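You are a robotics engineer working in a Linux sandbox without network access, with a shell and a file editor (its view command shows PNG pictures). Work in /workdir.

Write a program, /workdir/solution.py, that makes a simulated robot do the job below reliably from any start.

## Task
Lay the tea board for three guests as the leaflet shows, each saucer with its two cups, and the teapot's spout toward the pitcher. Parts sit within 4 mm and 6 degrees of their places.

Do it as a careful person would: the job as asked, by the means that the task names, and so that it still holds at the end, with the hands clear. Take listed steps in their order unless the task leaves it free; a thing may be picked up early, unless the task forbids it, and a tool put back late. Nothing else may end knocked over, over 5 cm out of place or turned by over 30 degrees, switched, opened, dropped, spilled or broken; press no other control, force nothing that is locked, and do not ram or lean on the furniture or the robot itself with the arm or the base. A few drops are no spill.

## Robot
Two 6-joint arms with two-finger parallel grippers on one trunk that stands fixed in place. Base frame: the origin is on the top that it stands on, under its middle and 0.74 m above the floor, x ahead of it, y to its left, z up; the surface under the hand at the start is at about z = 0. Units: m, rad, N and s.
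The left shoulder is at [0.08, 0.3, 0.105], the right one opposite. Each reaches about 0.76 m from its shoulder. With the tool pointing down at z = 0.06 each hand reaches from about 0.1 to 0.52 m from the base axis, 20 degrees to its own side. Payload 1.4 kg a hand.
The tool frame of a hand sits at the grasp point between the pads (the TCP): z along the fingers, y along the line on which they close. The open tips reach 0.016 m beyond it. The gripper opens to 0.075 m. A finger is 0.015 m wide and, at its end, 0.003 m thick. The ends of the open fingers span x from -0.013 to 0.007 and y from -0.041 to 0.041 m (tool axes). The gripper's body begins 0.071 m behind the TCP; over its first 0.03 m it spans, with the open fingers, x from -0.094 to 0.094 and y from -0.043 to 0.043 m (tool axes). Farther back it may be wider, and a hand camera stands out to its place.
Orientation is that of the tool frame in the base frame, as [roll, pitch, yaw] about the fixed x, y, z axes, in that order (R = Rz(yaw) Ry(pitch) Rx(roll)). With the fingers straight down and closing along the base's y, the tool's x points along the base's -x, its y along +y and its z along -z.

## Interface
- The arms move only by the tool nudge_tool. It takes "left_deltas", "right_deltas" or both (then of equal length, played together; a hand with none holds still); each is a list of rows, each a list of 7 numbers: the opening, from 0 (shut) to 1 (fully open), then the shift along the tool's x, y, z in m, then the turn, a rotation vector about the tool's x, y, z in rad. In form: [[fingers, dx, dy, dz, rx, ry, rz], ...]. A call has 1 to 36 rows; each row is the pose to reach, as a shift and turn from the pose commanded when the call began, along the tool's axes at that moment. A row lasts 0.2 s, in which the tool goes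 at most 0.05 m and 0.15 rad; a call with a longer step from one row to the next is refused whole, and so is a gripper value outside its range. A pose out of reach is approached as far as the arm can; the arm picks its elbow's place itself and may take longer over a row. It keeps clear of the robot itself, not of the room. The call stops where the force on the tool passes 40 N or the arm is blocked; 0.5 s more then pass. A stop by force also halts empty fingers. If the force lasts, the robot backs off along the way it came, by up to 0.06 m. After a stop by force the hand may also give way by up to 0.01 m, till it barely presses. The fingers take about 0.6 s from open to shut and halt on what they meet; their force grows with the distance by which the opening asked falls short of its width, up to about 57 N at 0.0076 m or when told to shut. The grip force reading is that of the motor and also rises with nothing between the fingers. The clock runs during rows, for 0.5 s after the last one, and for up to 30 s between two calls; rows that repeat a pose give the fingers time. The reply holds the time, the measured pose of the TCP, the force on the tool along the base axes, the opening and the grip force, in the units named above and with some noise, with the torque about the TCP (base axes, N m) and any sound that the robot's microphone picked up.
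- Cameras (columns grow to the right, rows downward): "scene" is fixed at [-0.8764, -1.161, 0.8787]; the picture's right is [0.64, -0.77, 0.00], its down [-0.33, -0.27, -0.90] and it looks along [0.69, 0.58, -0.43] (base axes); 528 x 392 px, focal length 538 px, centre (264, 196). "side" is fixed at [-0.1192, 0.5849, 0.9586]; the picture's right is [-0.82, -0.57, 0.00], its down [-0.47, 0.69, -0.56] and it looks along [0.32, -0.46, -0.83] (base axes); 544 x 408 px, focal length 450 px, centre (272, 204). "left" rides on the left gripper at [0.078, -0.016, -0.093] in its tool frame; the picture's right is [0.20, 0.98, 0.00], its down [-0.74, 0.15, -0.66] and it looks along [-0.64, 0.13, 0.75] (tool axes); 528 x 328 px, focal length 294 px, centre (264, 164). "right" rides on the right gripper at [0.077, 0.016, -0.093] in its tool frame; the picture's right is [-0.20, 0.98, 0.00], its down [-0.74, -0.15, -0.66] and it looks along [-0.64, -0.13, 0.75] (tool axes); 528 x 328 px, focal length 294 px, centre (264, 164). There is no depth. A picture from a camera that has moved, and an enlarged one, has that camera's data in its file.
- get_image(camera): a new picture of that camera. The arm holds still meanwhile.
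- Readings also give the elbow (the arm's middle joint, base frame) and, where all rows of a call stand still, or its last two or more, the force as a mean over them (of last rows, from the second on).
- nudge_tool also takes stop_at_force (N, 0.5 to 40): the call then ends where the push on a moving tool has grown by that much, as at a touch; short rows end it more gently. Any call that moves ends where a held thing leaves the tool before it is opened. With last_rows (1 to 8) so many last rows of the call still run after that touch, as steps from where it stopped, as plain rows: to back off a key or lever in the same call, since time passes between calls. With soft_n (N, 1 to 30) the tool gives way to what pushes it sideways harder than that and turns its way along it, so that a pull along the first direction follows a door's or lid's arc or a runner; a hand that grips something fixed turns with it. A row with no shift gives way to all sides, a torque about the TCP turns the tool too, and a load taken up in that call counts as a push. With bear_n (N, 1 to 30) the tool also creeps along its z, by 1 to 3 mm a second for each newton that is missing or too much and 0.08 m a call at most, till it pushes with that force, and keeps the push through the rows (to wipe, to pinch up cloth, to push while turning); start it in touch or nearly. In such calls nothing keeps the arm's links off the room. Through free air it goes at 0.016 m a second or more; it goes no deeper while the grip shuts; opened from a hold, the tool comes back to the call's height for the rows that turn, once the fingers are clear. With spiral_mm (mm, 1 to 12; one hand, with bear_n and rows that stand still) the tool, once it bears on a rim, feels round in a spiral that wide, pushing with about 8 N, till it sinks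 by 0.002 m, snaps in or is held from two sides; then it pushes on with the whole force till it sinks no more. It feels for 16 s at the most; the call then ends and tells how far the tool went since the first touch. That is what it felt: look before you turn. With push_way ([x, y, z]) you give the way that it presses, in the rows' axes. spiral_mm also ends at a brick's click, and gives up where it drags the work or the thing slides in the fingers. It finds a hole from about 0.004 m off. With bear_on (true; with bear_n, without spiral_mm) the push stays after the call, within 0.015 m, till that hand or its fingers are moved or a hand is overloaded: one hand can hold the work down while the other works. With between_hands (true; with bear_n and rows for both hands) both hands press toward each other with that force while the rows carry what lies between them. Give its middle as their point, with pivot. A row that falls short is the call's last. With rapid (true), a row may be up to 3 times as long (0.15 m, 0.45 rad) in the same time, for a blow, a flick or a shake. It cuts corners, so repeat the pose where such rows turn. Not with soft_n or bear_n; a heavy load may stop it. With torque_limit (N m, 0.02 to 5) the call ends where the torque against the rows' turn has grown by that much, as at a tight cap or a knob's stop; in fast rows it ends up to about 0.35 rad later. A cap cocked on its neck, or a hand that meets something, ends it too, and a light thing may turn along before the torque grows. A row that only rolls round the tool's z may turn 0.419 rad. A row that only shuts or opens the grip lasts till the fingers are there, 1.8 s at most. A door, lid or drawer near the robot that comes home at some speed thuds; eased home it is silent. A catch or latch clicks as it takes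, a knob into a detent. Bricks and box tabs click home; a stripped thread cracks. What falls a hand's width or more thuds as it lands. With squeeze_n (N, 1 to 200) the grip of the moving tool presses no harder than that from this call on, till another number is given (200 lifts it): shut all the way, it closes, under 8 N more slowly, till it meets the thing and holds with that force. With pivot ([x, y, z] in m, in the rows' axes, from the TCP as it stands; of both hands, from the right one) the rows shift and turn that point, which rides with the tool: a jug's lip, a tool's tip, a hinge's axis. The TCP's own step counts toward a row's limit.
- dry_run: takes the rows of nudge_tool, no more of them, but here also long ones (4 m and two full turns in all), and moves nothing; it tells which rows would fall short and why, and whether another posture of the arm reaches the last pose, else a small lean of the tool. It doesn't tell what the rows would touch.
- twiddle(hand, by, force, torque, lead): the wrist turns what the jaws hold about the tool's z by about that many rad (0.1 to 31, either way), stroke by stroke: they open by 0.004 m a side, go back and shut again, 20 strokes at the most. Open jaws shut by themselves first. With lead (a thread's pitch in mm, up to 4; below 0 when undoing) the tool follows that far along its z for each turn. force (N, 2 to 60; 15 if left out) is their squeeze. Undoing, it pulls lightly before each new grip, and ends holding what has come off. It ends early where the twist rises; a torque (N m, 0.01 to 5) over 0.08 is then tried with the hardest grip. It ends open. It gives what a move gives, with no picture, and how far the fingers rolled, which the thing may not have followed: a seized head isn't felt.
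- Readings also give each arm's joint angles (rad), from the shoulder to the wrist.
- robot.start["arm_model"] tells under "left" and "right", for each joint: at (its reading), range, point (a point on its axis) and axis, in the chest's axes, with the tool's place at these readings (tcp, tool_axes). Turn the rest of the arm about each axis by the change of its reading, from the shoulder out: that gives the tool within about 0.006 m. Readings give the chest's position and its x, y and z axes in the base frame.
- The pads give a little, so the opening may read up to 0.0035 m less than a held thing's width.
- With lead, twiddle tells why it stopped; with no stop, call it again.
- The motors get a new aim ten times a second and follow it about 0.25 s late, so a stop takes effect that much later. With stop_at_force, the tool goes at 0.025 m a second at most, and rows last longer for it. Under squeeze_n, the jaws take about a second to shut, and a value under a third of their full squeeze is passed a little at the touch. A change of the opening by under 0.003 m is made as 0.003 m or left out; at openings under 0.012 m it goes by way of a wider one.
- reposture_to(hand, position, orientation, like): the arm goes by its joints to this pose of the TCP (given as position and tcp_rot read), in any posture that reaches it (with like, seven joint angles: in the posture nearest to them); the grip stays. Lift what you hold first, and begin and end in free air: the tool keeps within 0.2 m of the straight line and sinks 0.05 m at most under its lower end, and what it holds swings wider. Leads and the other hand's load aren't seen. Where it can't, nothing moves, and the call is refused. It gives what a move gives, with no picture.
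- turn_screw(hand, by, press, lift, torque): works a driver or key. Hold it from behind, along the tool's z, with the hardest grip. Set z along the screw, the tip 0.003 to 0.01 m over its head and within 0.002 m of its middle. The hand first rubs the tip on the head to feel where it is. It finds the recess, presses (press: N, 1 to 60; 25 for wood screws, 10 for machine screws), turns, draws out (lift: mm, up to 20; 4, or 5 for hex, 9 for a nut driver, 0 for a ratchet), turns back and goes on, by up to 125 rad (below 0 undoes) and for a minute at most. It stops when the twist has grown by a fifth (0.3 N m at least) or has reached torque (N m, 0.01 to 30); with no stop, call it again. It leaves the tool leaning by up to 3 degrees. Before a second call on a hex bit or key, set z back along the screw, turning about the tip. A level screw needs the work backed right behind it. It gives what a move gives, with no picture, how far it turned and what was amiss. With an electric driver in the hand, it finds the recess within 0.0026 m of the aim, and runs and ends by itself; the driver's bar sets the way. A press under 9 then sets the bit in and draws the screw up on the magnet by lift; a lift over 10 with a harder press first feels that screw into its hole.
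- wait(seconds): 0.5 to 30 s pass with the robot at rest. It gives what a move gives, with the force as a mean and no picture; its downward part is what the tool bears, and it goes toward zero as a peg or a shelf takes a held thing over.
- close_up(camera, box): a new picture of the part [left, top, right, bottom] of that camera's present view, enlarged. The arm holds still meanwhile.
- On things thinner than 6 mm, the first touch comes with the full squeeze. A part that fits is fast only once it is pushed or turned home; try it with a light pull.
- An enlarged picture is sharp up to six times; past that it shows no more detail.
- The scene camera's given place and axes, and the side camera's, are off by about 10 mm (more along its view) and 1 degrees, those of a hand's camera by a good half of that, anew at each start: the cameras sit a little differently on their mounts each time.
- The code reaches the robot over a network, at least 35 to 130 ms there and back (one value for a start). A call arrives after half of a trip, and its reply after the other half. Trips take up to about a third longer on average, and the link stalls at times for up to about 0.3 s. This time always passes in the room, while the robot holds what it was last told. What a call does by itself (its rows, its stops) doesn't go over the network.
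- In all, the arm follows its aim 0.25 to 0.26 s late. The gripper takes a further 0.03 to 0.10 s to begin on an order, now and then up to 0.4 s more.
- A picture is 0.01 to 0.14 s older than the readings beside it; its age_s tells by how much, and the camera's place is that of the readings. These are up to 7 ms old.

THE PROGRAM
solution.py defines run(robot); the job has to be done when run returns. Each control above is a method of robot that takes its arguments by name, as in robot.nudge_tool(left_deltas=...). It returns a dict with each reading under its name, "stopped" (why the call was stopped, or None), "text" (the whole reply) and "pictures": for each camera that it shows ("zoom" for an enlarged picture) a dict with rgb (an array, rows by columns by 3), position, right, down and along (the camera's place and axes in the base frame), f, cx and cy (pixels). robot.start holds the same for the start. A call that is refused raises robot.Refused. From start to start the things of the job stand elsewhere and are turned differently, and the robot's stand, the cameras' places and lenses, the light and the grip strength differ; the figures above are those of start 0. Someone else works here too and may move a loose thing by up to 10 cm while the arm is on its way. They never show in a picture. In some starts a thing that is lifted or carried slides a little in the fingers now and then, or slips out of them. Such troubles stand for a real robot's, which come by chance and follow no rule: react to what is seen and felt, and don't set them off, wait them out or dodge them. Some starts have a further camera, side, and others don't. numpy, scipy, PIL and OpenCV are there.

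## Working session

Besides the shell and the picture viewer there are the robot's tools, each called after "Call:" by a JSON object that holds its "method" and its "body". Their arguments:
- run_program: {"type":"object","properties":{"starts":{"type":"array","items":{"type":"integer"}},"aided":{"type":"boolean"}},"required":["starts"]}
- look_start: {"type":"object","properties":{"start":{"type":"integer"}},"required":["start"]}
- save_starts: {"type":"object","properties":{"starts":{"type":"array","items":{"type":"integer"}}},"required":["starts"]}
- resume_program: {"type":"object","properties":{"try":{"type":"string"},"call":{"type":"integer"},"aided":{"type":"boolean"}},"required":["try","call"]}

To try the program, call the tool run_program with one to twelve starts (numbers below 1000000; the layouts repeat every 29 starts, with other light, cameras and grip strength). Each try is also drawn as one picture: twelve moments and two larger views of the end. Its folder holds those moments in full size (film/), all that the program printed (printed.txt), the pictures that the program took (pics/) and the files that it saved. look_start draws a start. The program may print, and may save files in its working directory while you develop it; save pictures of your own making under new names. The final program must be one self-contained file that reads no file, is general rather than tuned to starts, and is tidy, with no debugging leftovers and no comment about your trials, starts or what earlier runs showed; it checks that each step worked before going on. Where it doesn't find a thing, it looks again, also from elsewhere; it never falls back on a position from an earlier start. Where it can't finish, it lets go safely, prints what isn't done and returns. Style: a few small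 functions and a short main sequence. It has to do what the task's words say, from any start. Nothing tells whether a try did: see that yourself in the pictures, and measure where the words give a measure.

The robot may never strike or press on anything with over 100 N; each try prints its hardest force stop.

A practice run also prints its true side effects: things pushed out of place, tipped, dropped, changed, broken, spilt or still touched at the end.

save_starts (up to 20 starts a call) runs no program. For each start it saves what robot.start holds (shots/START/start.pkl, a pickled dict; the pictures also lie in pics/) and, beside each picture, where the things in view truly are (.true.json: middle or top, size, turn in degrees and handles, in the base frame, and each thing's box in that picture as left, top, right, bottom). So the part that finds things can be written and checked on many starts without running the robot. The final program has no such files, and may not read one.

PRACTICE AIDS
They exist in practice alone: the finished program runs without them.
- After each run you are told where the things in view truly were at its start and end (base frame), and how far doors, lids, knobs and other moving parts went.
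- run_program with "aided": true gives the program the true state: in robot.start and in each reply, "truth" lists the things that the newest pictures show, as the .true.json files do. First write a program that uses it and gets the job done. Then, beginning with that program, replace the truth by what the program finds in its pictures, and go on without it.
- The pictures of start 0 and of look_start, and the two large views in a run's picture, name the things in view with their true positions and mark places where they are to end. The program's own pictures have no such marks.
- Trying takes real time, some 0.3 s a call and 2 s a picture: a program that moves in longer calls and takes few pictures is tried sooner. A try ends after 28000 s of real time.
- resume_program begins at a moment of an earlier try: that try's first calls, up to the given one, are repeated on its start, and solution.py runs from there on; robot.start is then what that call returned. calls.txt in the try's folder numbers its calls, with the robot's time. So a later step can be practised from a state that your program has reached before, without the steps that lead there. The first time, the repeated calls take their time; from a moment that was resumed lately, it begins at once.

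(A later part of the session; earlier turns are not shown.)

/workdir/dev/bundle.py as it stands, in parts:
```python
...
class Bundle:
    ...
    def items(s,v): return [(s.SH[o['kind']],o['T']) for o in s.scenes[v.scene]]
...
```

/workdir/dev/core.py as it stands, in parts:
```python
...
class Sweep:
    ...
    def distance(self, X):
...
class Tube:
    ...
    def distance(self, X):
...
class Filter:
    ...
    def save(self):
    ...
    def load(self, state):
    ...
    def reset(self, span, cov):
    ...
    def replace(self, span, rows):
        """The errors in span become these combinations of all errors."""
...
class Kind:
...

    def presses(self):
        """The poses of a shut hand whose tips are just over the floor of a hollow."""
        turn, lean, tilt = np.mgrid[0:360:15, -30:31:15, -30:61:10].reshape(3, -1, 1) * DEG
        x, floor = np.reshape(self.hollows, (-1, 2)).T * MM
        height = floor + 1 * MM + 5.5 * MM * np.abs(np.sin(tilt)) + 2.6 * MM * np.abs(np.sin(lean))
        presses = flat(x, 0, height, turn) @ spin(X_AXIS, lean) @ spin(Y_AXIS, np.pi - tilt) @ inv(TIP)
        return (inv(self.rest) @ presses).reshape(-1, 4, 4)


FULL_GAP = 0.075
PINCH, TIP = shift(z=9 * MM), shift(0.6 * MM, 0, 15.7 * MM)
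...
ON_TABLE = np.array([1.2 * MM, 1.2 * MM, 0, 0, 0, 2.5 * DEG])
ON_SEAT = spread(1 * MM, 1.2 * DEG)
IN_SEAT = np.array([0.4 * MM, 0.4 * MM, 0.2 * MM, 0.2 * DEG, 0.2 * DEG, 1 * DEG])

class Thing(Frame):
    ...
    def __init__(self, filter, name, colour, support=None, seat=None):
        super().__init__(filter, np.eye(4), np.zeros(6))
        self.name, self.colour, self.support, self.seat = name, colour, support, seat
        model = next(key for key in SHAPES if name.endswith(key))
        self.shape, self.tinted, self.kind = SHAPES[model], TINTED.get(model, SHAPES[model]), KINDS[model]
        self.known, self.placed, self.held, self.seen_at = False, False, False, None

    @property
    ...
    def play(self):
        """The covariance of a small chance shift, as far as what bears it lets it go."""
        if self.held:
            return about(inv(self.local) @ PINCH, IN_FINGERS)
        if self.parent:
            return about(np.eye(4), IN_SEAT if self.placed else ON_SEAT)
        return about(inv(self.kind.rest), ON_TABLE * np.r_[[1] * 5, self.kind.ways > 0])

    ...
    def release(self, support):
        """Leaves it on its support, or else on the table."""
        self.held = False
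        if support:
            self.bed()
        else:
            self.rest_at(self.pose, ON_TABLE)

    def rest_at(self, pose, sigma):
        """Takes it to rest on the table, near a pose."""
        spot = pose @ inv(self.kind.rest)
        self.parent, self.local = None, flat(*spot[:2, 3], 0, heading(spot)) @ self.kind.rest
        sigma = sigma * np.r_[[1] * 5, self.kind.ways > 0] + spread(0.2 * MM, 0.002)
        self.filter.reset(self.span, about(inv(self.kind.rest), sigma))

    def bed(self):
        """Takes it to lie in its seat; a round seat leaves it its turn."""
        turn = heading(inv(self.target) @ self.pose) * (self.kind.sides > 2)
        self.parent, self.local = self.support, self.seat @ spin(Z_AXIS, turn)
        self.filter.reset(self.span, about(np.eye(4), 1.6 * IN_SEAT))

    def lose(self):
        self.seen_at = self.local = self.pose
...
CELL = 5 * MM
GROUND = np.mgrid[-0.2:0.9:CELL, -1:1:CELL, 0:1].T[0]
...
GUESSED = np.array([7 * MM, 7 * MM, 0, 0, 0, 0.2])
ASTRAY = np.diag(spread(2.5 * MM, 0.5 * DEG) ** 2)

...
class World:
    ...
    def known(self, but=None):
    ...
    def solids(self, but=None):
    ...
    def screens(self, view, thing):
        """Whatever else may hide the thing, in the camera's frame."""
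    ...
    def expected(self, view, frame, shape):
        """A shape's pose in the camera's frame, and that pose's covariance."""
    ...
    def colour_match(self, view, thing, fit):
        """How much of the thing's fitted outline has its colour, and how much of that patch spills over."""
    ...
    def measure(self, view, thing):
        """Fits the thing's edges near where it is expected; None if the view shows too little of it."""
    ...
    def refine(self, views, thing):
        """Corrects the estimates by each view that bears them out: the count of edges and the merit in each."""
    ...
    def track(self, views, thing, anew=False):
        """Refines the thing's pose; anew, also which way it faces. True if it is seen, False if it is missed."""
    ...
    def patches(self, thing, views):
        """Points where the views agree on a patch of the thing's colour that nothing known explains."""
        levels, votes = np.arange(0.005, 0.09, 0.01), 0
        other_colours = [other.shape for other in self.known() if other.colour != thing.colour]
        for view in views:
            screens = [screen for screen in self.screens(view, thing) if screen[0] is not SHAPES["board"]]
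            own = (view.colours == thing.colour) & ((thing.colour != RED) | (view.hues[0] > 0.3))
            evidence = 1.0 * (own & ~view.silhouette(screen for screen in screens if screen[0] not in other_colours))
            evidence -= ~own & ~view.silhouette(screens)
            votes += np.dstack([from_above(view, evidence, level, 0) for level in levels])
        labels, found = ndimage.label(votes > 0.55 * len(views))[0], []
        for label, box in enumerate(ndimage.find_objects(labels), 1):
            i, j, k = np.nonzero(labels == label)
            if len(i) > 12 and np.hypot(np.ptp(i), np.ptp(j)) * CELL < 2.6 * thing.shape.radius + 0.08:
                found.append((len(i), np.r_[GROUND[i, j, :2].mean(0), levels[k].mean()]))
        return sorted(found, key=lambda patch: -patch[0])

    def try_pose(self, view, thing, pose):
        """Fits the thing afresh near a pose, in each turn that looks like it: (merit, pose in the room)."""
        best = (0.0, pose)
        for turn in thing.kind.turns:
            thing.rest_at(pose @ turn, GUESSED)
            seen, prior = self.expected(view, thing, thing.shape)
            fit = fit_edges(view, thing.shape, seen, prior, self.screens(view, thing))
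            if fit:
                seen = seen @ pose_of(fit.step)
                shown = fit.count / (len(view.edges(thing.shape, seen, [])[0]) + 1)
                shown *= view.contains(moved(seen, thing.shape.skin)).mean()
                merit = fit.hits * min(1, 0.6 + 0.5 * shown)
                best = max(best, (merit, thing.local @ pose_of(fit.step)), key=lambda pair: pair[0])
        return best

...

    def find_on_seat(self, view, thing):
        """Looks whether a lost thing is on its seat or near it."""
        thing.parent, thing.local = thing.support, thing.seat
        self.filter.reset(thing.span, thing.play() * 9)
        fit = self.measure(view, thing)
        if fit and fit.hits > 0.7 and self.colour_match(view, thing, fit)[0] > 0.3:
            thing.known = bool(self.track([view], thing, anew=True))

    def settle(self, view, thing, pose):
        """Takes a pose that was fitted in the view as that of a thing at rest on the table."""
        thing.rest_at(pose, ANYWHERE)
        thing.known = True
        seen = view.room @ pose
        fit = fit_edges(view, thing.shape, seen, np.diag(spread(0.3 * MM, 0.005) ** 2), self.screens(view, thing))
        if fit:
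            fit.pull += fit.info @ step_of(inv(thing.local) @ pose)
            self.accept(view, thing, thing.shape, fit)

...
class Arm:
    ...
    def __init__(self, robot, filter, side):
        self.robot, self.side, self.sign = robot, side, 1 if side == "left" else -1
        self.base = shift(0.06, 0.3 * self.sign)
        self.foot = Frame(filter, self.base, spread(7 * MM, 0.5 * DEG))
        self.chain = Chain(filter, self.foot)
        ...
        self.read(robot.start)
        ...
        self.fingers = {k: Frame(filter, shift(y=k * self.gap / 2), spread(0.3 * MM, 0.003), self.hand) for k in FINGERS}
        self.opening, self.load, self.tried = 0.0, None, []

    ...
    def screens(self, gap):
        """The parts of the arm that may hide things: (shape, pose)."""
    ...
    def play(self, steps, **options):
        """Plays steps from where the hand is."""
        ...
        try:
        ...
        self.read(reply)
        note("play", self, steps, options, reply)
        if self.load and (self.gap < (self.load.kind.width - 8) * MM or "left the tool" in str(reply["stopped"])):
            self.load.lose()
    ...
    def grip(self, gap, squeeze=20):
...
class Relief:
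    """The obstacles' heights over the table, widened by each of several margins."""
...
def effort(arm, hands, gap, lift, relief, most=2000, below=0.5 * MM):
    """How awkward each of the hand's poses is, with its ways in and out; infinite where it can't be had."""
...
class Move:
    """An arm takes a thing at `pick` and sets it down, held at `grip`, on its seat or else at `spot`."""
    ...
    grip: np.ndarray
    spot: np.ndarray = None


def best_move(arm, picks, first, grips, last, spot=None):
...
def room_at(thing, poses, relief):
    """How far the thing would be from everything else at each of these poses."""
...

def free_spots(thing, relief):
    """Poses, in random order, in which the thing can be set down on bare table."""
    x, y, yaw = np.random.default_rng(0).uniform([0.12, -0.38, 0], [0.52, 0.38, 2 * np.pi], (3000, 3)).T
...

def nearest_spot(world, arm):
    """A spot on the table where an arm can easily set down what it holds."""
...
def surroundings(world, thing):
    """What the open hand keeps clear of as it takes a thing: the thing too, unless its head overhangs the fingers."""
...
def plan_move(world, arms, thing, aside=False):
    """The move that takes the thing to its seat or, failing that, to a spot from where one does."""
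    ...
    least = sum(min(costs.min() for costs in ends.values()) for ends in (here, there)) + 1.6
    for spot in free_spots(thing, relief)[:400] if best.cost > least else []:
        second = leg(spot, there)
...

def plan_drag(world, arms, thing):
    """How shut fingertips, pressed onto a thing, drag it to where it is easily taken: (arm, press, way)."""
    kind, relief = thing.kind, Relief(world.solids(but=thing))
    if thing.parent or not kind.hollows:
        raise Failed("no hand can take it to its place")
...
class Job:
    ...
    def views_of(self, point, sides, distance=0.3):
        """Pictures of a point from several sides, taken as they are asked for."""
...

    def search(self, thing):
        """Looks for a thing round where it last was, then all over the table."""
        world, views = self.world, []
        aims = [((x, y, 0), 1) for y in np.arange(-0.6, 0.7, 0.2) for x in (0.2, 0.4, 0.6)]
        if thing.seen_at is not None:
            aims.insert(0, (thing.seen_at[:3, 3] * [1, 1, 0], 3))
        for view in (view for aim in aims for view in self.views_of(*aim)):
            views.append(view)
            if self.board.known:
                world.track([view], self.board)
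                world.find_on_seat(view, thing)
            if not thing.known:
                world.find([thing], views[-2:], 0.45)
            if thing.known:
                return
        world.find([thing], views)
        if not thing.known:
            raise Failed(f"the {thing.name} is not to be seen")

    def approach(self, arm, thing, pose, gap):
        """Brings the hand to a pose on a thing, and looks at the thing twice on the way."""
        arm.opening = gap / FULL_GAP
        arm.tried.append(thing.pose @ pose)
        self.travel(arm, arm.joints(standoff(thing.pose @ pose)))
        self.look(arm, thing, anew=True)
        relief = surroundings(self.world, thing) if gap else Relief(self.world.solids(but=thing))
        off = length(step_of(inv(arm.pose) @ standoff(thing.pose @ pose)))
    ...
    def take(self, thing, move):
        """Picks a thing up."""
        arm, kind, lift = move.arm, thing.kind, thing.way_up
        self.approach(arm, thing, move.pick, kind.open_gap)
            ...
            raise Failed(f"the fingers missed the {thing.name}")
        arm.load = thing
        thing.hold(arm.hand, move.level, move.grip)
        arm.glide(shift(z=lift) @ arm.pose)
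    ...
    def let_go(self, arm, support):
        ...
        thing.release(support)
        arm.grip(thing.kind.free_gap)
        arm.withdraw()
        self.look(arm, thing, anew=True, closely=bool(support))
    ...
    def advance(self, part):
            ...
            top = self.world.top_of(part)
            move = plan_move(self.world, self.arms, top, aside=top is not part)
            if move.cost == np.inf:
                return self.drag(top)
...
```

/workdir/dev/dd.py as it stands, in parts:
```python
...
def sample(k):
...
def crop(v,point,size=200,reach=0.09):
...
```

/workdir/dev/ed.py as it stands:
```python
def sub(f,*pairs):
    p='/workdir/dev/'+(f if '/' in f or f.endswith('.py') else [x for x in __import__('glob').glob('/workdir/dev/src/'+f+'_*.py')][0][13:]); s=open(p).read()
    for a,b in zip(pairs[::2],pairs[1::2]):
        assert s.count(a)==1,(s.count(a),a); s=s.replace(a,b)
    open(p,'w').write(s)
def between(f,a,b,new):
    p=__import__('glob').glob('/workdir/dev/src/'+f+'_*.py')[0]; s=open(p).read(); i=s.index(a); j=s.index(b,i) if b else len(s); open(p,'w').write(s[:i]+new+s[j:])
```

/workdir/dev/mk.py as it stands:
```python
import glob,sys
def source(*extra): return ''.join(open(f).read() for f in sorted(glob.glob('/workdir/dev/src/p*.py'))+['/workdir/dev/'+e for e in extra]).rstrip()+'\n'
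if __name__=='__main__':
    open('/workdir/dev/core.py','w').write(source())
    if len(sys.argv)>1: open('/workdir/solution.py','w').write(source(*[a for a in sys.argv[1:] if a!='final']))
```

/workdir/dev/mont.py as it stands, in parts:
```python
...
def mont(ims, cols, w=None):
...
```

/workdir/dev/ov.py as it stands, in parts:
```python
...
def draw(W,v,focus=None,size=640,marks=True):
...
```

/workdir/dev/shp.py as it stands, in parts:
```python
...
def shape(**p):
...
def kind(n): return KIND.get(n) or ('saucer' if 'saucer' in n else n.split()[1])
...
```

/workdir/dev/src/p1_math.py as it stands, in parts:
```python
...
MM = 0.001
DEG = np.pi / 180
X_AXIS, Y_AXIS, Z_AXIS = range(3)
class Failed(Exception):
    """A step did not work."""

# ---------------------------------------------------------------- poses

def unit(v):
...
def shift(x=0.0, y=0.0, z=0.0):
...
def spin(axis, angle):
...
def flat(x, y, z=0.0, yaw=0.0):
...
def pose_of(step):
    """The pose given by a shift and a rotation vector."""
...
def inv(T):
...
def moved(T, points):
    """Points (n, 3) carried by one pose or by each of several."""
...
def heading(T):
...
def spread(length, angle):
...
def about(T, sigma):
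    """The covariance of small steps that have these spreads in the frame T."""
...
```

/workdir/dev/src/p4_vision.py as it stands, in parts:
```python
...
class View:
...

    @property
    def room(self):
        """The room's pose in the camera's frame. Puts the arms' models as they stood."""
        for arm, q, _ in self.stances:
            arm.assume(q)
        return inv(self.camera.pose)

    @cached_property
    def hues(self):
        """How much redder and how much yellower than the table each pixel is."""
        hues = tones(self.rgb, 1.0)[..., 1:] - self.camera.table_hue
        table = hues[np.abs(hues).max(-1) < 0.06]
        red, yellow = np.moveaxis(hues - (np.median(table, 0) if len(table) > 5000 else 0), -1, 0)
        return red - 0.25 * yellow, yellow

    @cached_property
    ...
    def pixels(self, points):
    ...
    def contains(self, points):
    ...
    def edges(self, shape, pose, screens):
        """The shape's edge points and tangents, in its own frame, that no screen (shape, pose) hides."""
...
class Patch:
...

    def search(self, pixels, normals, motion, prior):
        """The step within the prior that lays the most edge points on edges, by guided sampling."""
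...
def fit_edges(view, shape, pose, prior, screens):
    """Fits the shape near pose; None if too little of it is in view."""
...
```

```bash
cd /workdir/dev; export OMP_NUM_THREADS=1 OPENBLAS_NUM_THREADS=1; python - <<'E'
from ed import *
between('p6','    def try_pose(self','    def find_on_seat','''    def try_pose(self, view, thing):
        """Fits the thing near a guessed pose: (merit, pose in the room)."""
        seen, prior = self.expected(view, thing, thing.shape)
        fit = fit_edges(view, thing.shape, seen, prior, self.screens(view, thing))
        if not fit:
            return 0.0, thing.local
        seen = seen @ pose_of(fit.step)
        shown = fit.count / (len(view.edges(thing.shape, seen, [])[0]) + 1)
        shown *= view.contains(moved(seen, thing.shape.skin)).mean()
        return fit.hits * min(1, 0.6 + 0.5 * shown), thing.local @ pose_of(fit.step)

    def verify(self, views, thing):
        """How well the views bear out the thing's pose, by its edges and its colour."""
        counts, merits = [10], [0]
        for view in views:
            if fit := self.measure(view, thing):
                fill, spill = self.colour_match(view, thing, fit)
                counts.append(fit.count)
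                merits.append(fit.hits - 0.5 * (1 - fill) - 1.3 * spill)
        return np.average(merits, weights=counts)

    def candidates(self, thing, views):
        """The likeliest places of the thing on the table: (merit, thing, view, pose in that camera's frame)."""
        guesses = []
        for _, pose, view in sorted(((*g, v) for v in views for g in self.guesses(v, thing)), key=lambda g: -g[0]):
            if len(guesses) < 6 and sum(np.linalg.norm((pose - other)[:3, 3]) < 0.04 for other, _ in guesses) < 2:
                guesses.append((pose, view))
        for guess, view in guesses:
            merit, pose = best_of(self.try_pose(view, thing.rest_at(guess @ turn, GUESSED)) for turn in thing.kind.turns)
            if merit > 0.45:
                yield self.verify(views, thing.rest_at(pose, GUESSED / 3)), thing, view, view.room @ pose

    def find(self, things, views, least=0.25):
        """Looks for the things anywhere on the table; a spot goes to the one that fits it best."""
        found = [candidate for thing in things for candidate in self.candidates(thing, views)]
        for merit, thing, view, seen in sorted(found, key=lambda candidate: -candidate[0]):
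            pose = inv(view.room) @ seen
            middle = moved(pose, thing.shape.middle[None])
            taken = any(np.linalg.norm(middle - other.middle) < 0.03 for other in self.known())
            taken |= any(shape.distance(moved(inv(place), middle)) < 3 * MM for shape, place in self.solids())
            note("find", view, thing, merit, thing.known, taken, pose)
            if merit > least and not thing.known and not taken:
                self.settle(view, thing, pose)
                shown = {other: other.contains(moved(other.room @ pose, thing.shape.skin)).sum() for other in views}
                self.refine(sorted((other for other in views if other is not view), key=shown.get, reverse=True), thing)

    def find_fallen(self, thing, views, point):
        """Looks whether the thing lies at a point, turned any way."""
        start, options = self.filter.save(), [(0, None)]
        poses = shift(*point) @ TUMBLES[:, :4 if thing.kind.ways else 1].reshape(-1, 4, 4) @ shift(*-thing.shape.middle)
        for k, view in enumerate(views):
            fits = [self.try_pose(view, thing.lie_at(pose, TUMBLED)) for pose in poses]
            for first, pose in sorted(fits, key=lambda fit: -fit[0])[:3]:
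                self.refine(views[k:] + views[:k], thing.lie_at(pose, TUMBLED / 2))
                options.append((self.verify(views, thing), self.filter.save()))
                note("fallen", thing, k, first, options[-1][0])
                self.filter.load(start)
        merit, state = best_of(options)
        if merit > 0.4:
            self.filter.load(state)
            thing.known = True

''')
sub('p6','''        self.filter.reset(self.span, about(inv(self.kind.rest), sigma))
''','''        self.filter.reset(self.span, about(inv(self.kind.rest), sigma))
        return self

    def lie_at(self, pose, sigma):
        """Takes it to have fallen, and to lie on anything, near a pose."""
        self.parent, self.local, self.fallen = None, pose, True
        self.filter.reset(self.span, about(inv(pose) @ shift(*self.middle), sigma))
        return self
''','''        self.parent, self.local = None, flat(*spot[:2, 3], 0, heading(spot)) @ self.kind.rest
''','''        self.parent, self.local, self.fallen = None, flat(*spot[:2, 3], 0, heading(spot)) @ self.kind.rest, False
''','''        self.known, self.placed, self.held, self.seen_at = False, False, False, None
''','''        self.known = self.placed = self.held = self.fallen = False
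        self.seen_at = None
''','''ASTRAY =''','''TUMBLED = np.array([6 * MM, 6 * MM, 10 * MM, 0.25, 0.25, 0.25])
TUMBLES = np.array([[spin(Z_AXIS, yaw * DEG) @ spin(Y_AXIS, tilt * DEG) @ spin(Z_AXIS, roll * DEG) for roll in (0, 90, 180, 270)]
                    for tilt in (0, 55, 90, 180) for yaw in range(0, 360 if tilt % 180 else 90, 30)])
ASTRAY =''')
sub('p1','''# ---------------------------------------------------------------- poses
''','''def best_of(options):
    """The option that begins with the highest merit."""
    return max(options, key=lambda option: option[0])


# ---------------------------------------------------------------- poses
''')
E
python mk.py; cat > d3.py <<'E'
from dd import *
def note(tag,*a):
    if tag=='fallen': t=a[0]; L.append((a[3],a[2],np.linalg.norm(t.middle-c)*1e3,np.arccos(t.pose[2,2].clip(-1,1))/DEG,a[1]))
core.note=note; ims=[]
for k in map(int,sys.argv[2:] or range(1,29)):
    job,t,V,F,tr=sample(k); W=job.world; c=np.array(tr['centre']); t0=time.time(); L=[]
    P=sorted(W.patches(t,V),key=lambda p:np.linalg.norm(p[1]-c))
    if not P: print(k,'none'); continue
    W.find_fallen(t,V,P[0][1]); L.sort(reverse=True)
    print(k,t.name,tr['tilt'],t.known,*[f'{m:.2f}({f:.2f}):{d:.0f}mm,{a:.0f}' for m,f,d,a,v in L[:6]],f'{time.time()-t0:.0f}s',flush=True)
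    for v in V[:2]:
        im,M=crop(v,c,180,0.07); T=v.room@t.pose
        if t.known:
            for u in v.pixels(moved(T,v.edges(t.shape,T,W.screens(v,t))[0]))@M[:,:2].T+M[:,2]: cv2.circle(im,(int(u[0]*16),int(u[1]*16)),12,(255,0,255),-1,cv2.LINE_AA,4)
        cv2.putText(im,str(k),(3,16),0,.6,(0,0,255),2); ims.append(im)
Image.fromarray(mont(ims,7)).save(sys.argv[1])
E
python d3.py a.png $(seq 1 14) > o1.txt & python d3.py b.png $(seq 15 28) > o2.txt; wait; cat o1.txt o2.txt
```

```text
1 grate 0 True 0.63(0.87):3mm,1 0.62(0.93):3mm,1 0.62(0.95):3mm,1 0.62(0.90):2mm,1 0.62(0.91):2mm,1 0.62(0.90):2mm,1 26s
2 teapot 0 True 0.83(0.92):1mm,1 0.83(0.74):2mm,0 0.83(0.88):2mm,0 0.83(0.88):2mm,1 0.70(0.75):4mm,0 0.69(0.82):4mm,1 21s
3 infuser 83 True 0.57(0.90):21mm,82 0.57(0.92):21mm,82 0.56(0.81):19mm,82 0.56(0.89):21mm,82 0.25(0.71):21mm,93 0.24(0.62):19mm,77 4s
4 pitcher 0 True 0.81(0.81):5mm,0 0.81(0.90):5mm,0 0.80(0.88):3mm,1 0.79(0.96):2mm,1 0.74(0.88):4mm,2 0.72(0.86):6mm,0 12s
5 strainer 0 True 0.77(0.91):1mm,1 0.77(0.73):1mm,1 0.77(0.90):1mm,1 0.77(0.92):1mm,1 0.77(0.91):1mm,1 0.77(0.87):2mm,1 4s
6 block 0 True 0.89(0.98):4mm,180 0.89(0.96):3mm,180 0.89(0.96):4mm,180 0.89(0.95):3mm,180 0.89(0.97):4mm,180 0.89(0.93):4mm,180 13s
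7 scoop 87 True 0.88(0.95):3mm,87 0.87(0.96):3mm,87 0.86(0.96):2mm,87 0.86(0.95):3mm,87 0.86(0.98):3mm,87 0.85(0.90):3mm,87 13s
8 brush 90 True 0.87(0.96):1mm,91 0.86(0.96):1mm,91 0.86(0.92):3mm,91 0.86(0.90):7mm,91 0.86(0.91):5mm,91 0.86(0.95):1mm,91 10s
9 green saucer 0 True 0.87(0.81):2mm,179 0.87(0.94):2mm,179 0.87(0.95):2mm,179 0.87(0.80):3mm,179 0.87(0.95):2mm,179 0.87(0.82):3mm,179 14s
10 white saucer 0 True 0.92(0.98):2mm,179 0.92(0.94):2mm,179 0.91(0.93):2mm,179 0.91(0.96):2mm,179 0.91(0.98):2mm,179 0.91(0.97):2mm,179 14s
11 green aroma cup 81 True 0.87(0.95):1mm,79 0.85(0.77):3mm,82 0.85(0.93):1mm,82 0.84(0.90):1mm,82 0.80(0.90):3mm,83 0.80(0.82):2mm,85 3s
12 white aroma cup 89 True 0.77(0.79):2mm,90 0.76(0.89):1mm,88 0.76(0.69):2mm,88 0.75(0.65):3mm,89 0.75(0.96):1mm,88 0.75(0.86):1mm,88 3s
13 none
14 white tasting cup 62 True 0.75(0.91):2mm,63 0.75(0.87):3mm,63 0.75(0.82):5mm,64 0.75(0.67):0mm,63 0.74(0.65):3mm,63 0.73(0.75):2mm,63 3s
15 grate 0 True 0.84(0.83):3mm,0 0.84(0.90):3mm,0 0.84(0.92):3mm,0 0.84(0.80):5mm,0 0.83(0.80):5mm,0 0.83(0.79):3mm,0 26s
16 teapot 5 True 0.87(0.91):3mm,5 0.87(0.91):3mm,5 0.87(0.84):3mm,5 0.87(0.84):3mm,5 0.76(0.86):5mm,5 0.76(0.88):3mm,5 20s
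17 infuser 0 True 0.66(0.86):4mm,1 0.66(0.85):4mm,1 0.66(0.88):4mm,0 0.66(0.85):2mm,1 0.65(0.85):3mm,1 0.65(0.83):2mm,0 4s
18 lid 0 True 0.87(0.93):4mm,1 0.87(0.97):5mm,1 0.87(0.91):3mm,1 0.87(0.96):4mm,1 0.87(0.96):4mm,0 0.86(0.97):5mm,1 3s
19 pitcher 90 True 0.74(0.84):3mm,91 0.74(0.92):2mm,91 0.73(0.81):4mm,91 0.71(0.87):5mm,92 0.71(0.84):5mm,92 0.70(0.81):6mm,91 12s
20 strainer 0 True 0.46(0.66):11mm,7 0.45(0.65):11mm,6 0.43(0.66):11mm,6 1s
21 block 90 True 0.89(0.97):3mm,91 0.89(0.98):3mm,91 0.89(0.96):2mm,91 0.89(0.96):2mm,91 0.89(0.96):2mm,91 0.88(0.93):2mm,92 13s
22 brush 90 True 0.73(0.91):3mm,91 0.73(0.93):3mm,91 0.73(0.94):3mm,91 0.73(0.99):2mm,91 0.72(0.88):2mm,91 0.72(0.98):2mm,91 10s
23 green saucer 0 True 0.84(0.85):5mm,179 0.84(0.98):4mm,179 0.84(0.83):4mm,179 0.84(0.83):5mm,179 0.84(0.97):3mm,179 0.84(0.98):3mm,179 9s
24 white saucer 0 True 0.91(0.96):3mm,179 0.91(0.81):8mm,179 0.91(0.87):3mm,179 0.91(0.80):8mm,179 0.91(0.97):3mm,179 0.84(0.92):3mm,1 14s
25 green aroma cup 72 True 0.84(0.94):3mm,72 0.84(0.79):3mm,73 0.84(0.95):3mm,72 0.84(0.81):5mm,73 0.84(0.96):3mm,73 0.84(0.97):4mm,73 3s
26 white aroma cup 64 True 0.75(0.99):5mm,62 0.75(0.89):5mm,66 0.74(0.89):4mm,62 0.73(0.97):4mm,63 0.72(0.93):4mm,62 0.39(0.68):13mm,98 2s
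27 green tasting cup 0 True 0.89(0.94):2mm,1 0.89(0.96):3mm,0 0.89(0.95):3mm,0 0.89(0.97):4mm,0 0.89(0.94):2mm,0 0.89(0.97):3mm,0 3s
28 white tasting cup 62 True 0.71(0.90):3mm,63 0.70(0.94):3mm,64 0.69(0.76):5mm,64 0.69(0.74):5mm,65 0.67(0.77):5mm,65 0.66(0.90):3mm,64 2s
```

```bash
cd /workdir/dev; export OMP_NUM_THREADS=1 OPENBLAS_NUM_THREADS=1; python - <<'E'
import pickle,numpy as np
for i in range(29):
    P=pickle.load(open(f'poses/{i}.pkl','rb')); P=P if isinstance(P,dict) else P[0]
    xy=np.array([T[:2,3] for n,T in P.items() if hasattr(T,'shape') and T.shape==(4,4)]); b=P['board']
    print(i,(b[:2,3]*1e3).round().astype(int),'y',(xy[:,1].min()*1e3).round(),(xy[:,1].max()*1e3).round(),'x',(xy[:,0].min()*1e3).round(),(xy[:,0].max()*1e3).round(),end=' | ' if i%2==0 else '\n')
E
cat s10.py
```

```text
0 [378   0] y -485.0 508.0 x 111.0 636.0 | 1 [372 -97] y -594.0 348.0 x 102.0 674.0
2 [370  95] y -402.0 553.0 x 117.0 659.0 | 3 [372 297] y -204.0 788.0 x 102.0 568.0
4 [384 296] y -212.0 800.0 x 126.0 615.0 | 5 [371  92] y -423.0 567.0 x 149.0 655.0
6 [ 369 -102] y -558.0 399.0 x 138.0 733.0 | 7 [ 377 -200] y -729.0 292.0 x 103.0 662.0
8 [ 323 -103] y -581.0 373.0 x 42.0 600.0 | 9 [378 193] y -349.0 645.0 x 125.0 695.0
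10 [385 295] y -151.0 760.0 x 134.0 612.0 | 11 [ 367 -203] y -727.0 284.0 x 118.0 619.0
12 [ 320 -260] y -751.0 236.0 x -12.0 569.0 | 13 [377 211] y -259.0 735.0 x 135.0 647.0
14 [ 371 -103] y -601.0 338.0 x 113.0 590.0 | 15 [368 102] y -335.0 524.0 x 151.0 634.0
16 [370  -2] y -497.0 476.0 x 115.0 604.0 | 17 [ 327 -244] y -781.0 258.0 x 112.0 624.0
18 [321  46] y -459.0 507.0 x 1.0 608.0 | 19 [368 104] y -417.0 584.0 x 80.0 593.0
20 [379  92] y -410.0 528.0 x 104.0 618.0 | 21 [366 209] y -252.0 714.0 x 94.0 590.0
22 [ 378 -199] y -651.0 233.0 x 152.0 673.0 | 23 [371 197] y -326.0 701.0 x 90.0 650.0
24 [364 201] y -308.0 696.0 x 101.0 602.0 | 25 [ 364 -101] y -587.0 339.0 x 70.0 677.0
26 [370 101] y -446.0 524.0 x 185.0 700.0 | 27 [361   5] y -467.0 487.0 x 112.0 612.0
28 [379  94] y -412.0 572.0 x 52.0 611.0 | from s9 import *
def go(W,A,q,out,tag):
    NOTES.clear(); t0=time.time()
    try: r=plan_route(W,A,q); m=NOTES[-1][3]; L=np.abs(np.diff(np.vstack([A.q,r]),axis=0)).max(1).sum(); ST.append((L,len(r),time.time()-t0))
    except Failed: out.append('!route:'+tag); m=1
    if m<0.012: out.append(f'tight:{tag}')
    A.q=q
for i in map(int,sys.argv[1:]):
    W,arms=world(i); t0=time.time(); out=[]; ST=[]; busy=None
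    for A in arms: A.q=mirrored(A,PARK); A.gap=.075
    for t in list(W.things.values())[1:]:
        for k in range(4):
            if not t.known: break
            m=plan_move(W,arms,t); r=min(np.linalg.norm((t.pose-A.base)[:2,3]) for A in arms)
            if m.cost==np.inf:
                try: A,p,way=plan_drag(W,arms,t); out.append(f'DRAG {t.name} {A.side[0]} {NOTES[-1][2][0]:.1f} tilt {np.arccos(-(t.pose@p)[2,2])/DEG:.0f} {way[:2,3]*1e3}'); t.local=way@t.local; continue
                except Failed: out.append(f'!{t.name}(r={r:.2f})'); break
            if m.spot is not None or m.cost>2.2 or len(sys.argv)==2: out.append(f"{short(t.name)}{'>' if m.spot is not None else ':'}{m.arm.side[0]}{m.cost:.1f}/{tilt(t.pose@m.pick)},{tilt((t.target if m.spot is None else m.spot)@m.grip)}")
            A=m.arm
            if busy not in (None,A): go(W,busy,mirrored(busy,PARK),out,'park')
            busy=A; A.gap=t.kind.open_gap; go(W,A,A.joints(standoff(t.pose@m.pick)),out,'to '+t.name)
            A.q=A.joints(shift(z=t.way_up)@t.pose@m.pick); A.gap=t.kind.width*MM; A.load=t; t.local=inv(m.grip); end=t.target if m.spot is None else m.spot
            go(W,A,A.joints(shift(z=(t.kind.depth*(m.spot is None)+15)*MM)@end@m.grip),out,'with '+t.name)
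            A.load=None; A.gap=t.kind.free_gap; A.q=A.joints(standoff(shift(z=t.kind.drop*MM*(m.spot is None))@end@m.grip)); t.local=end
            if m.spot is None: break
        t.local,t.known=t.target,True
    ST=np.array(ST); print(i,round(time.time()-t0),'s',ST.mean(0),ST.max(0),' '.join(out),flush=True)
```

```bash
cd /workdir/dev; export OMP_NUM_THREADS=1 OPENBLAS_NUM_THREADS=1; python - <<'E'
from ed import *
# ---- kinds and things
sub('p6','''    def presses(self):''','''    def clasps(self, shape):
        """The ways to take it along each of its axes when it has toppled: (its kind as taken that way, grips)."""
        around = spin(X_AXIS, [[0], [np.pi]]) @ spin(Y_AXIS, np.arange(0, 360, 10) * DEG) @ inv(PINCH)
        slide, tips = np.array(self.holds[0]) * MM
        turns = np.linspace(0, np.pi, self.sides // 2, endpoint=False)[:, None, None]
        usual = inv(self.rest) @ flat(slide, 0, tips + 5 * MM, turns) @ around
        crosswise, endwise = spin(Z_AXIS, np.pi / 2) @ usual, shift(*shape.middle) @ spin(X_AXIS, np.pi / 2) @ around
        length, _, height = (shape.high - shape.low) / MM
        ways = [(self.width, usual), (height, endwise)] + [(length, crosswise)] * (self.sides == 2)
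        return [(replace(self, width=width), grips.reshape(-1, 4, 4)) for width, grips in ways if width < 68]

    def presses(self):''',
'''    @property
    def way_up(self):
        """How far it has to rise to be clear of what it stands on or in."""
        return 0.015 + (self.parent is not None) * self.kind.depth * MM
''','''    @property
    def up(self):
        """Where the side points that is on top when it rests."""
        ups = (self.pose @ self.kind.alike @ inv(self.kind.rest))[:, :3, 2]
        return ups[ups[:, 2].argmax()]

    @property
    def toppled(self):
        return self.parent is None and self.up[2] < np.cos(25 * DEG)

    @property
    def way_up(self):
        """How far it has to rise to be clear of what it stands on or in."""
        return 0.015 + (self.kind.depth * MM if self.parent else 0.02 * self.fallen)
''',
'''        return about(inv(self.kind.rest), ON_TABLE *''','''        if self.fallen:
            return about(shift(*self.shape.middle), FALLEN * np.r_[[1] * 5, self.kind.ways > 0])
        return about(inv(self.kind.rest), ON_TABLE *''',
'''ON_SEAT = spread(1 * MM, 1.2 * DEG)
''','''ON_SEAT, FALLEN = spread(1 * MM, 1.2 * DEG), spread(1.2 * MM, 2.5 * DEG)
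''',
'''        self.held = False
        if support:
            self.bed()
        else:
            self.rest_at(self.pose, ON_TABLE)
''','''        pose, self.held = self.pose, False
        if support:
            self.bed()
        elif self.lie_at(pose, FALLEN).up[2] > np.cos(10 * DEG):
            self.rest_at(pose, ON_TABLE)
''',
'''        spot = pose @ inv(self.kind.rest)
''','''        spot = max(pose @ self.kind.alike @ inv(self.kind.rest), key=lambda spot: spot[2, 2].round(3))
''',
'np.arange(0.005, 0.09, 0.01)','np.arange(0.005, 0.14, 0.01)',
'''                    for tilt in (0, 55, 90, 180) for yaw in range(0, 360 if tilt % 180 else 90, 30)])''',
'''                    for tilt in (0, 55, 90) for yaw in range(0, 360 if tilt else 90, 30)])''',
'''        return np.average(merits, weights=counts)

    def candidates''','''        return np.average(merits, weights=counts), sum(counts)

    def candidates''',
'''yield self.verify(views, thing.rest_at(pose, GUESSED / 3)), thing''','''yield self.verify(views, thing.rest_at(pose, GUESSED / 3))[0], thing''')
between('p6','    def find_fallen','    def find_on_seat','''    def find_fallen(self, thing, views, point):
        """Looks whether the thing lies at a point, turned any way; the pose that explains most edges counts."""
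        start, options = self.filter.save(), []
        poses = shift(*point) @ TUMBLES[:, :4 if thing.kind.ways else 1].reshape(-1, 4, 4) @ shift(*-thing.shape.middle)
        for k, view in enumerate(views):
            fits = [self.try_pose(view, thing.lie_at(pose, TUMBLED)) for pose in poses]
            for _ in range(3):
                first, pose = best_of(fits)
                fits = [(merit * (other[:3, 2] @ pose[:3, 2] < 0.95), other) for merit, other in fits]
                self.refine(views[k:] + views[:k], thing.lie_at(pose, TUMBLED / 2))
                merit, count = self.verify(views, thing)
                options.append(((merit - 0.4) * count, self.filter.save()))
                note("fallen", thing, k, first, merit, count)
                self.filter.load(start)
        support, state = best_of(options)
        if support > 10:
            self.filter.load(state)
            thing.known = True

''')
sub('p6','''        labels, found = ndimage.label(votes > 0.55 * len(views))[0], []
        for label, box in enumerate(ndimage.find_objects(labels), 1):
            i, j, k = np.nonzero(labels == label)
            if len(i) > 12 and np.hypot(np.ptp(i), np.ptp(j)) * CELL < 2.6 * thing.shape.radius + 0.08:
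                found.append((len(i), np.r_[GROUND[i, j, :2].mean(0), levels[k].mean()]))
        return sorted(found, key=lambda patch: -patch[0])
''','''        blobs = ndimage.value_indices(ndimage.label(votes > 0.55 * len(views))[0], ignore_value=0).values()
        return [np.r_[GROUND[i, j, :2].mean(0), levels[k].mean()] for i, j, k in sorted(blobs, key=lambda blob: -len(blob[0]))
                if len(i) > 20 and np.hypot(np.ptp(i), np.ptp(j)) * CELL < 2.6 * thing.shape.radius + 0.12][:3]
''')
# ---- planning
between('p8','def free_spots','def nearest_spot','''def free_spots(world, thing, relief, attitude):
    """Poses, in random order, in which the thing can be set down on bare table, well away from its edges."""
    x, y, yaw = np.random.default_rng(0).uniform([0.12, -0.4, 0], [0.52, 0.4, 2 * np.pi], (3000, 3)).T
    spots = flat(x, y, 0, yaw) @ attitude
    return spots[(room_at(thing, spots, relief) > 0.014) & (np.abs(y - world.things["board"].pose[1, 3]) < 0.55)]


''')
sub('p8','free_spots(thing, relief)\n    costs','free_spots(world, thing, relief, rest)\n    costs','free_spots(thing, relief)[:400]','free_spots(world, thing, relief, kind.rest)[:400]',
'''    spot: np.ndarray = None
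''','''    spot: np.ndarray = None
    kind: Kind = None
''','''def plan_drag(''','''def plan_righting(world, arms, thing):
    """The move that stands a toppled thing up, lets it fall to its feet, or lays it where it can be stood up."""
    relief, around, moves = Relief(world.solids(but=thing)), surroundings(world, thing), []
    clasps = thing.kind.clasps(thing.shape)
    steep = np.vstack([grips[(thing.kind.rest @ grips)[:, 2, 2] < -0.6] for _, grips in clasps])
    turn = unit(np.cross(thing.up, [0, 0, 1])) * np.arccos(thing.up[2])
    for share, height in ((1, 0), (0.65, 0.01) if thing.kind.stick else (0, 0)):
        attitude = pose_of(np.r_[0, 0, 0, share * turn]) @ shift(*-thing.middle) @ thing.pose
        attitude[2, 3] += height - moved(attitude, np.vstack(thing.shape.lumps))[:, 2].min()
        spots = free_spots(world, thing, relief, attitude)[:80]
        later = np.array([0 if share else min(effort(arm, spot @ steep, FULL_GAP, 0.02, relief, most=3).min() for arm in arms)
                          for spot in spots])
        spots, later = spots[later < later.min() + 0.4], later[later < later.min() + 0.4]
        for arm, (kind, grips) in product(arms, clasps):
            picks = effort(arm, thing.pose @ grips, kind.open_gap, thing.way_up, around)
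            picks += 3 * np.abs((thing.pose @ grips)[:, 2, 1])
            for k in np.argsort(picks)[:min(30, np.isfinite(picks).sum() * len(spots))]:
                costs = picks[k] + later + effort(arm, spots @ grips[k], kind.free_gap, 0.02, relief, most=4)
                moves.append(Move(costs.min() + 2.5 * (share < 1), arm, *[grips[k]] * 3, spots[costs.argmin()], kind))
    best = min(moves, key=lambda move: move.cost, default=None)
    note("righting", thing, best)
    if not best or best.cost == np.inf:
        raise Failed("no hand can stand it up")
    return best


def plan_drag(''','''    if thing.parent or not kind.hollows:''','''    if thing.parent or not kind.hollows:''')
# ---- arm, job
sub('p7','''self.opening, self.load, self.tried = 0.0, None, []''','''self.opening, self.load, self.held_gap, self.tried = 0.0, None, 0.0, []''',
'''self.gap < (self.load.kind.width - 8) * MM or''','''self.gap < self.held_gap - 7 * MM or''')
sub('p9','''        arm, kind, lift = move.arm, thing.kind, thing.way_up''','''        arm, kind, lift = move.arm, move.kind or thing.kind, thing.way_up''',
'''        arm.load = thing
''','''        arm.load, arm.held_gap = thing, arm.gap
''','''        arm.grip(thing.kind.free_gap)
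''','''        arm.grip(max(thing.kind.free_gap, arm.held_gap + 12 * MM))
''','''            move = plan_move(self.world, self.arms, top, aside=top is not part)
''','''            move = (plan_righting(self.world, self.arms, top) if top.toppled
                    else plan_move(self.world, self.arms, top, aside=top is not part))
''')
between('p9','    def search(self','    def approach','''    def search(self, thing):
        """Looks for a thing from where it last was outward, and from three sides at each patch of its colour."""
        world, middle = self.world, self.board.pose[:3, 3]
        last = middle if thing.seen_at is None else thing.seen_at[:3, 3]
        sweep = [np.array([x, middle[1] + y, 0]) for y in np.arange(-0.6, 0.7, 0.2) for x in (0.15, 0.37, 0.6)]
        aims = [(last, 3)] + [(point, 1) for point in sorted(sweep, key=lambda point: np.linalg.norm(point - last))]
        checked = []
        while aims and not thing.known:
            (point, sides), views = aims.pop(0), []
            for view in self.views_of(point * [1, 1, 0], sides):
                views.append(view)
                world.find_standing(thing, views)
                if thing.known:
                    return
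            for patch in world.patches(thing, views) if views else []:
                if sides > 1 and np.linalg.norm((patch - point)[:2]) < 0.08 and not thing.known:
                    world.find_fallen(thing, views, patch)
                elif all(np.linalg.norm((patch - other)[:2]) > 0.05 for other in checked):
                    aims.insert(0, (patch, 3))
                checked.append(patch)
            if sides > 1 and not thing.known:
                world.find([thing], views, 0.35)
        if not thing.known:
            raise Failed(f"the {thing.name} is not to be seen")

''')
between('p6','    def find_on_seat','    def settle','''    def find_standing(self, thing, views):
        """Looks whether the last view clearly shows a lost thing on its seat, or at rest on the table."""
        view, board = views[-1], self.things["board"]
        if board.known:
            self.track([view], board)
            thing.parent, thing.local = thing.support, thing.seat
            self.filter.reset(thing.span, thing.play() * 9)
            fit = self.measure(view, thing)
            if fit and fit.hits > 0.7 and self.colour_match(view, thing, fit)[0] > 0.3:
                thing.known = bool(self.track([view], thing, anew=True))
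        if not thing.known:
            self.find([thing], views, 0.58)

''')
E
python mk.py; sed -i 's/L.append((a\[3\],a\[2\]/L.append(((a[3]-.4)*a[4],a[3]/; s/np.linalg.norm(p\[1\]-c)/np.linalg.norm(p-c)/; s/P\[0\]\[1\])/P[0])/; s/{m:.2f}({f/{m:.0f}({f/; s/t.known,\*/t.known,((P[0]-c)*1e3).round(),*/; s/L\[:6\]/L[:5]/' d3.py; python d3.py a.png $(seq 1 14) > o1.txt & python d3.py b.png $(seq 15 28) > o2.txt; wait; cat o1.txt o2.txt
```

```text
1 grate 0 True [ 1. -2. 14.] 279(0.62):3mm,1 279(0.62):3mm,1 277(0.62):2mm,1 276(0.62):3mm,1 275(0.62):3mm,1 22s
2 teapot 0 True [ 2. -1.  5.] 342(0.84):2mm,0 337(0.83):1mm,1 336(0.83):2mm,0 -35(0.33):3mm,104 -45(0.32):3mm,72 17s
3 infuser 83 True [13.  1. 17.] 70(0.57):21mm,82 68(0.56):19mm,82 67(0.56):21mm,82 -61(0.25):21mm,93 -69(0.24):19mm,77 4s
4 pitcher 0 True [-0.  0.  5.] 180(0.81):5mm,0 169(0.79):2mm,1 150(0.74):4mm,2 -27(0.32):7mm,35 -71(0.20):3mm,53 10s
5 strainer 0 True [-11. -14.  -3.] 195(0.77):1mm,1 195(0.77):1mm,1 190(0.76):3mm,4 189(0.76):2mm,1 172(0.73):1mm,4 3s
6 block 0 True [-1.  2.  2.] 231(0.77):1mm,0 229(0.77):2mm,0 227(0.76):3mm,0 3(0.41):8mm,91 -10(0.36):7mm,98 10s
7 scoop 87 True [-0. -0.  6.] 225(0.86):3mm,87 223(0.86):3mm,87 222(0.85):3mm,87 48(0.50):5mm,88 12(0.43):4mm,84 10s
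8 brush 90 True [-12. -18.   3.] 197(0.87):1mm,91 192(0.86):5mm,91 190(0.86):2mm,91 110(0.66):21mm,91 -1(0.40):18mm,77 8s
9 green saucer 0 True [ 0. -4. 12.] 257(0.74):1mm,2 253(0.73):0mm,2 250(0.73):2mm,2 247(0.73):1mm,2 -64(0.20):11mm,144 12s
10 white saucer 0 True [-5.  2. 17.] 250(0.73):0mm,1 246(0.72):2mm,1 244(0.72):3mm,1 242(0.72):9mm,0 -93(0.27):10mm,34 12s
11 green aroma cup 81 True [-5.  2. -2.] 117(0.87):7mm,78 115(0.87):1mm,79 96(0.80):3mm,83 95(0.79):2mm,85 60(0.64):5mm,90 3s
12 white aroma cup 89 True [0. 4. 5.] 81(0.77):2mm,90 81(0.76):2mm,88 80(0.75):1mm,88 80(0.75):3mm,89 78(0.75):1mm,88 2s
13 none
14 white tasting cup 62 True [-2.  3.  2.] 106(0.75):2mm,63 103(0.75):3mm,63 98(0.73):4mm,63 -2(0.40):8mm,55 -9(0.37):12mm,75 2s
15 grate 0 True [ 5. -3. -2.] 572(0.84):3mm,1 567(0.83):5mm,0 567(0.84):3mm,0 565(0.83):3mm,0 560(0.83):3mm,0 21s
16 teapot 5 True [ 5.  4. -0.] 310(0.88):3mm,5 307(0.87):3mm,5 239(0.77):3mm,5 74(0.50):10mm,55 56(0.49):5mm,60 17s
17 infuser 0 True [ 1. -1. 14.] 136(0.66):4mm,1 133(0.66):2mm,1 106(0.60):4mm,6 -87(0.22):14mm,23 -90(0.21):15mm,24 4s
18 lid 0 True [ 1. -5. -2.] 130(0.87):4mm,0 130(0.86):5mm,1 127(0.86):4mm,1 111(0.79):5mm,11 90(0.72):8mm,11 3s
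19 pitcher 90 True [ 6. -3.  5.] 119(0.73):4mm,91 117(0.74):2mm,91 94(0.67):3mm,91 32(0.48):7mm,98 -3(0.39):7mm,92 10s
20 strainer 0 True [ 4.  7. 44.] 34(0.60):7mm,2 15(0.48):11mm,7 -8(0.35):3mm,115 1s
21 block 90 True [ 2. -2. 10.] 159(0.89):2mm,91 158(0.88):2mm,92 155(0.83):3mm,90 154(0.89):3mm,91 149(0.82):2mm,88 10s
22 brush 90 True [-16.   5.   7.] 136(0.72):2mm,91 135(0.73):2mm,91 134(0.73):3mm,91 -167(-0.17):28mm,47 -180(-0.20):14mm,56 8s
23 green saucer 0 True [-1. -5.  7.] 189(0.79):2mm,0 188(0.79):3mm,0 -92(0.20):24mm,46 -138(-0.21):21mm,73 -138(-0.21):20mm,86 8s
24 white saucer 0 True [ 2. -4. -4.] 391(0.85):3mm,1 384(0.84):3mm,1 382(0.84):1mm,1 137(0.58):5mm,25 10(0.43):30mm,33 12s
25 green aroma cup 72 True [-1.  1. -2.] 105(0.84):4mm,73 104(0.84):3mm,73 103(0.83):2mm,73 29(0.53):1mm,96 1(0.40):4mm,88 3s
26 white aroma cup 64 True [1. 1. 6.] 51(0.75):5mm,62 50(0.75):4mm,64 50(0.74):3mm,64 48(0.72):4mm,62 -2(0.39):13mm,98 2s
27 green tasting cup 0 True [ 1. -1.  4.] 205(0.89):3mm,0 204(0.88):4mm,1 199(0.88):2mm,1 75(0.60):10mm,50 74(0.60):10mm,37 3s
28 white tasting cup 62 True [8. 1. 4.] 57(0.70):3mm,64 51(0.67):5mm,65 11(0.48):11mm,88 1(0.40):11mm,74 -2(0.39):11mm,83 2s
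```

```bash
cd /workdir/dev; export OMP_NUM_THREADS=1 OPENBLAS_NUM_THREADS=1; python - <<'E'
from ed import *
sub('p9','if views else []:','if views and thing.support else []:')
E
python mk.py; cat > d4.py <<'E'
from dd import *
def note(tag,*a):
    if tag=='fallen': L.append(round((a[3]-.4)*a[4]))
core.note=note
def tilt(T): return round(np.arccos(-T[2,2].clip(-1,1))/DEG)
for k in map(int,sys.argv[1:]):
    job,t,V,F,tr=sample(k); W=job.world; c=np.array(tr['centre']); P=sorted(W.patches(t,V),key=lambda p:np.linalg.norm(p-c)); false=[]; s=W.filter.save()
    for p in P[1:]: L=[]; W.find_fallen(t,V,p); false.append(max(L)); W.filter.load(s)
    if not P: print(k,'no patch'); continue
    W.find_fallen(t,V,P[0]); t0=time.time(); out=[]
    for _ in range(3):
        if not t.toppled:
            m=plan_move(W,job.arms,t); out.append(f'move {m.cost:.1f}'); break
        try: m=plan_righting(W,job.arms,t)
        except Failed: out.append('FAIL'); break
        a=tilt(t.pose@m.pick); t.local=m.spot; out.append(f'{m.arm.side[0]} w{m.kind.width:.0f} c{m.cost:.1f} {a}>{tilt(m.spot@m.grip)} up{np.arccos(t.up[2].clip(-1,1))/DEG:.0f} {(m.spot[:2,3]*1e3).round()};')
        if t.kind.stick: break
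    print(k,t.name,'false',false,*out,f'{time.time()-t0:.0f}s',flush=True)
E
python d4.py 3 7 11 12 14 5 13 > o1.txt & python d4.py 19 21 25 26 28 16 15 24 27 > o2.txt; wait; cat o1.txt o2.txt; python dd.py 13 20 >/dev/null
```

```text
3 infuser false [-80] r w52 c1.3 42>40 up0 [473.   9.]; move 4.6 2s
7 scoop false [] FAIL 0s
11 green aroma cup false [] l w31 c1.3 38>40 up0 [436.  45.]; move 1.3 3s
12 white aroma cup false [-27] l w50 c4.2 20>20 up90 [386. -24.]; l w31 c1.8 40>50 up0 [510.   3.]; move 1.1 4s
14 white tasting cup false [-8, -122] l w46 c1.6 33>30 up0 [409.  20.]; move 1.3 2s
5 strainer false [] move 1.1 1s
13 no patchTraceback (most recent call last):
  File "/workdir/dev/d4.py", line 10, in <module>
    W.find_fallen(t,V,P[0]); t0=time.time(); out=[]
    ~~~~~~~~~~~~~^^^^^^^^^^
  File "/workdir/dev/core.py", line 1200, in find_fallen
    note("fallen", thing, k, first, merit, count)
    ~~~~^^^^^^^^^^^^^^^^^^^^^^^^^^^^^^^^^^^^^^^^^
  File "/workdir/dev/d4.py", line 3, in note
    if tag=='fallen': L.append(round((a[3]-.4)*a[4]))
                      ^
NameError: name 'L' is not defined
```

```bash
cd /workdir/dev; export OMP_NUM_THREADS=1 OPENBLAS_NUM_THREADS=1; sed -i 's/^core.note=note$/core.note=note; L=[]/' d4.py; python d4.py 19 21 25 26 28 16 15 24 27; cat > d5.py <<'E'
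from dd import *
job,t,V,F,tr=sample(7); W=job.world; W.find_fallen(t,V,np.array(tr['centre'])); print(t.pose.round(2),t.up,t.shape.low,t.shape.high)
for kind,g in t.kind.clasps(t.shape):
    for arm in job.arms:
        e=effort(arm,t.pose@g,kind.open_gap,t.way_up,surroundings(W,t)); print(kind.width,arm.side,np.isfinite(e).sum(),e.min(), (t.pose@g[0]@PINCH)[:3,3]*1e3)
job,t,V,F,tr=sample(13); W=job.world; Image.fromarray(np.hstack([draw(W,V[0],size=600),cv2.resize(cv2.applyColorMap(V[0].colours*40,cv2.COLORMAP_JET),draw(W,V[0],size=600).shape[1::-1])])).save('a.png')
E
python d5.py
```

```text
19 pitcher false [] r w66 c6.5 6>6 up91 [ 341. -187.]; r w57 c1.9 41>50 up0 [455. -97.]; move 1.0 3s
21 block false [47] r w50 c4.2 12>12 up91 [ 400. -217.]; r w50 c4.1 2>2 up91 [ 368. -266.]; r w66 c4.1 41>50 up0 [500. -32.]; 3s
25 green aroma cup false [] l w31 c1.8 33>40 up0 [157.  63.]; move 1.1 4s
26 white aroma cup false [-88, -87] l w31 c3.8 13>50 up0 [421. -49.]; move 1.1 3s
28 white tasting cup false [3, -25] l w46 c4.0 4>4 up64 [188. 102.]; l w46 c1.5 24>40 up0 [449. -68.]; move 1.1 3s
16 teapot false [-17, 24] move 2.9 1s
15 grate false [] move 1.9 1s
24 white saucer false [] move 0.8 0s
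27 green tasting cup false [9] move 1.0 1s
[[-1.  -0.  -0.2  0.3]
 [ 0.2 -0.1 -1.   0.1]
 [ 0.  -1.   0.1  0. ]
 [ 0.   0.   0.   1. ]] [-1.   0.2  0. ] [-0. -0.  0.] [0.  0.  0.1]
12 left 0 inf [280.5  63.9  10.6]
12 right 0 inf [280.5  63.9  10.6]
12.0 left 6 1.066524896919296 [281.9  63.5   9.1]
12.0 right 3 1.2832123125556554 [281.9  63.5   9.1]
```

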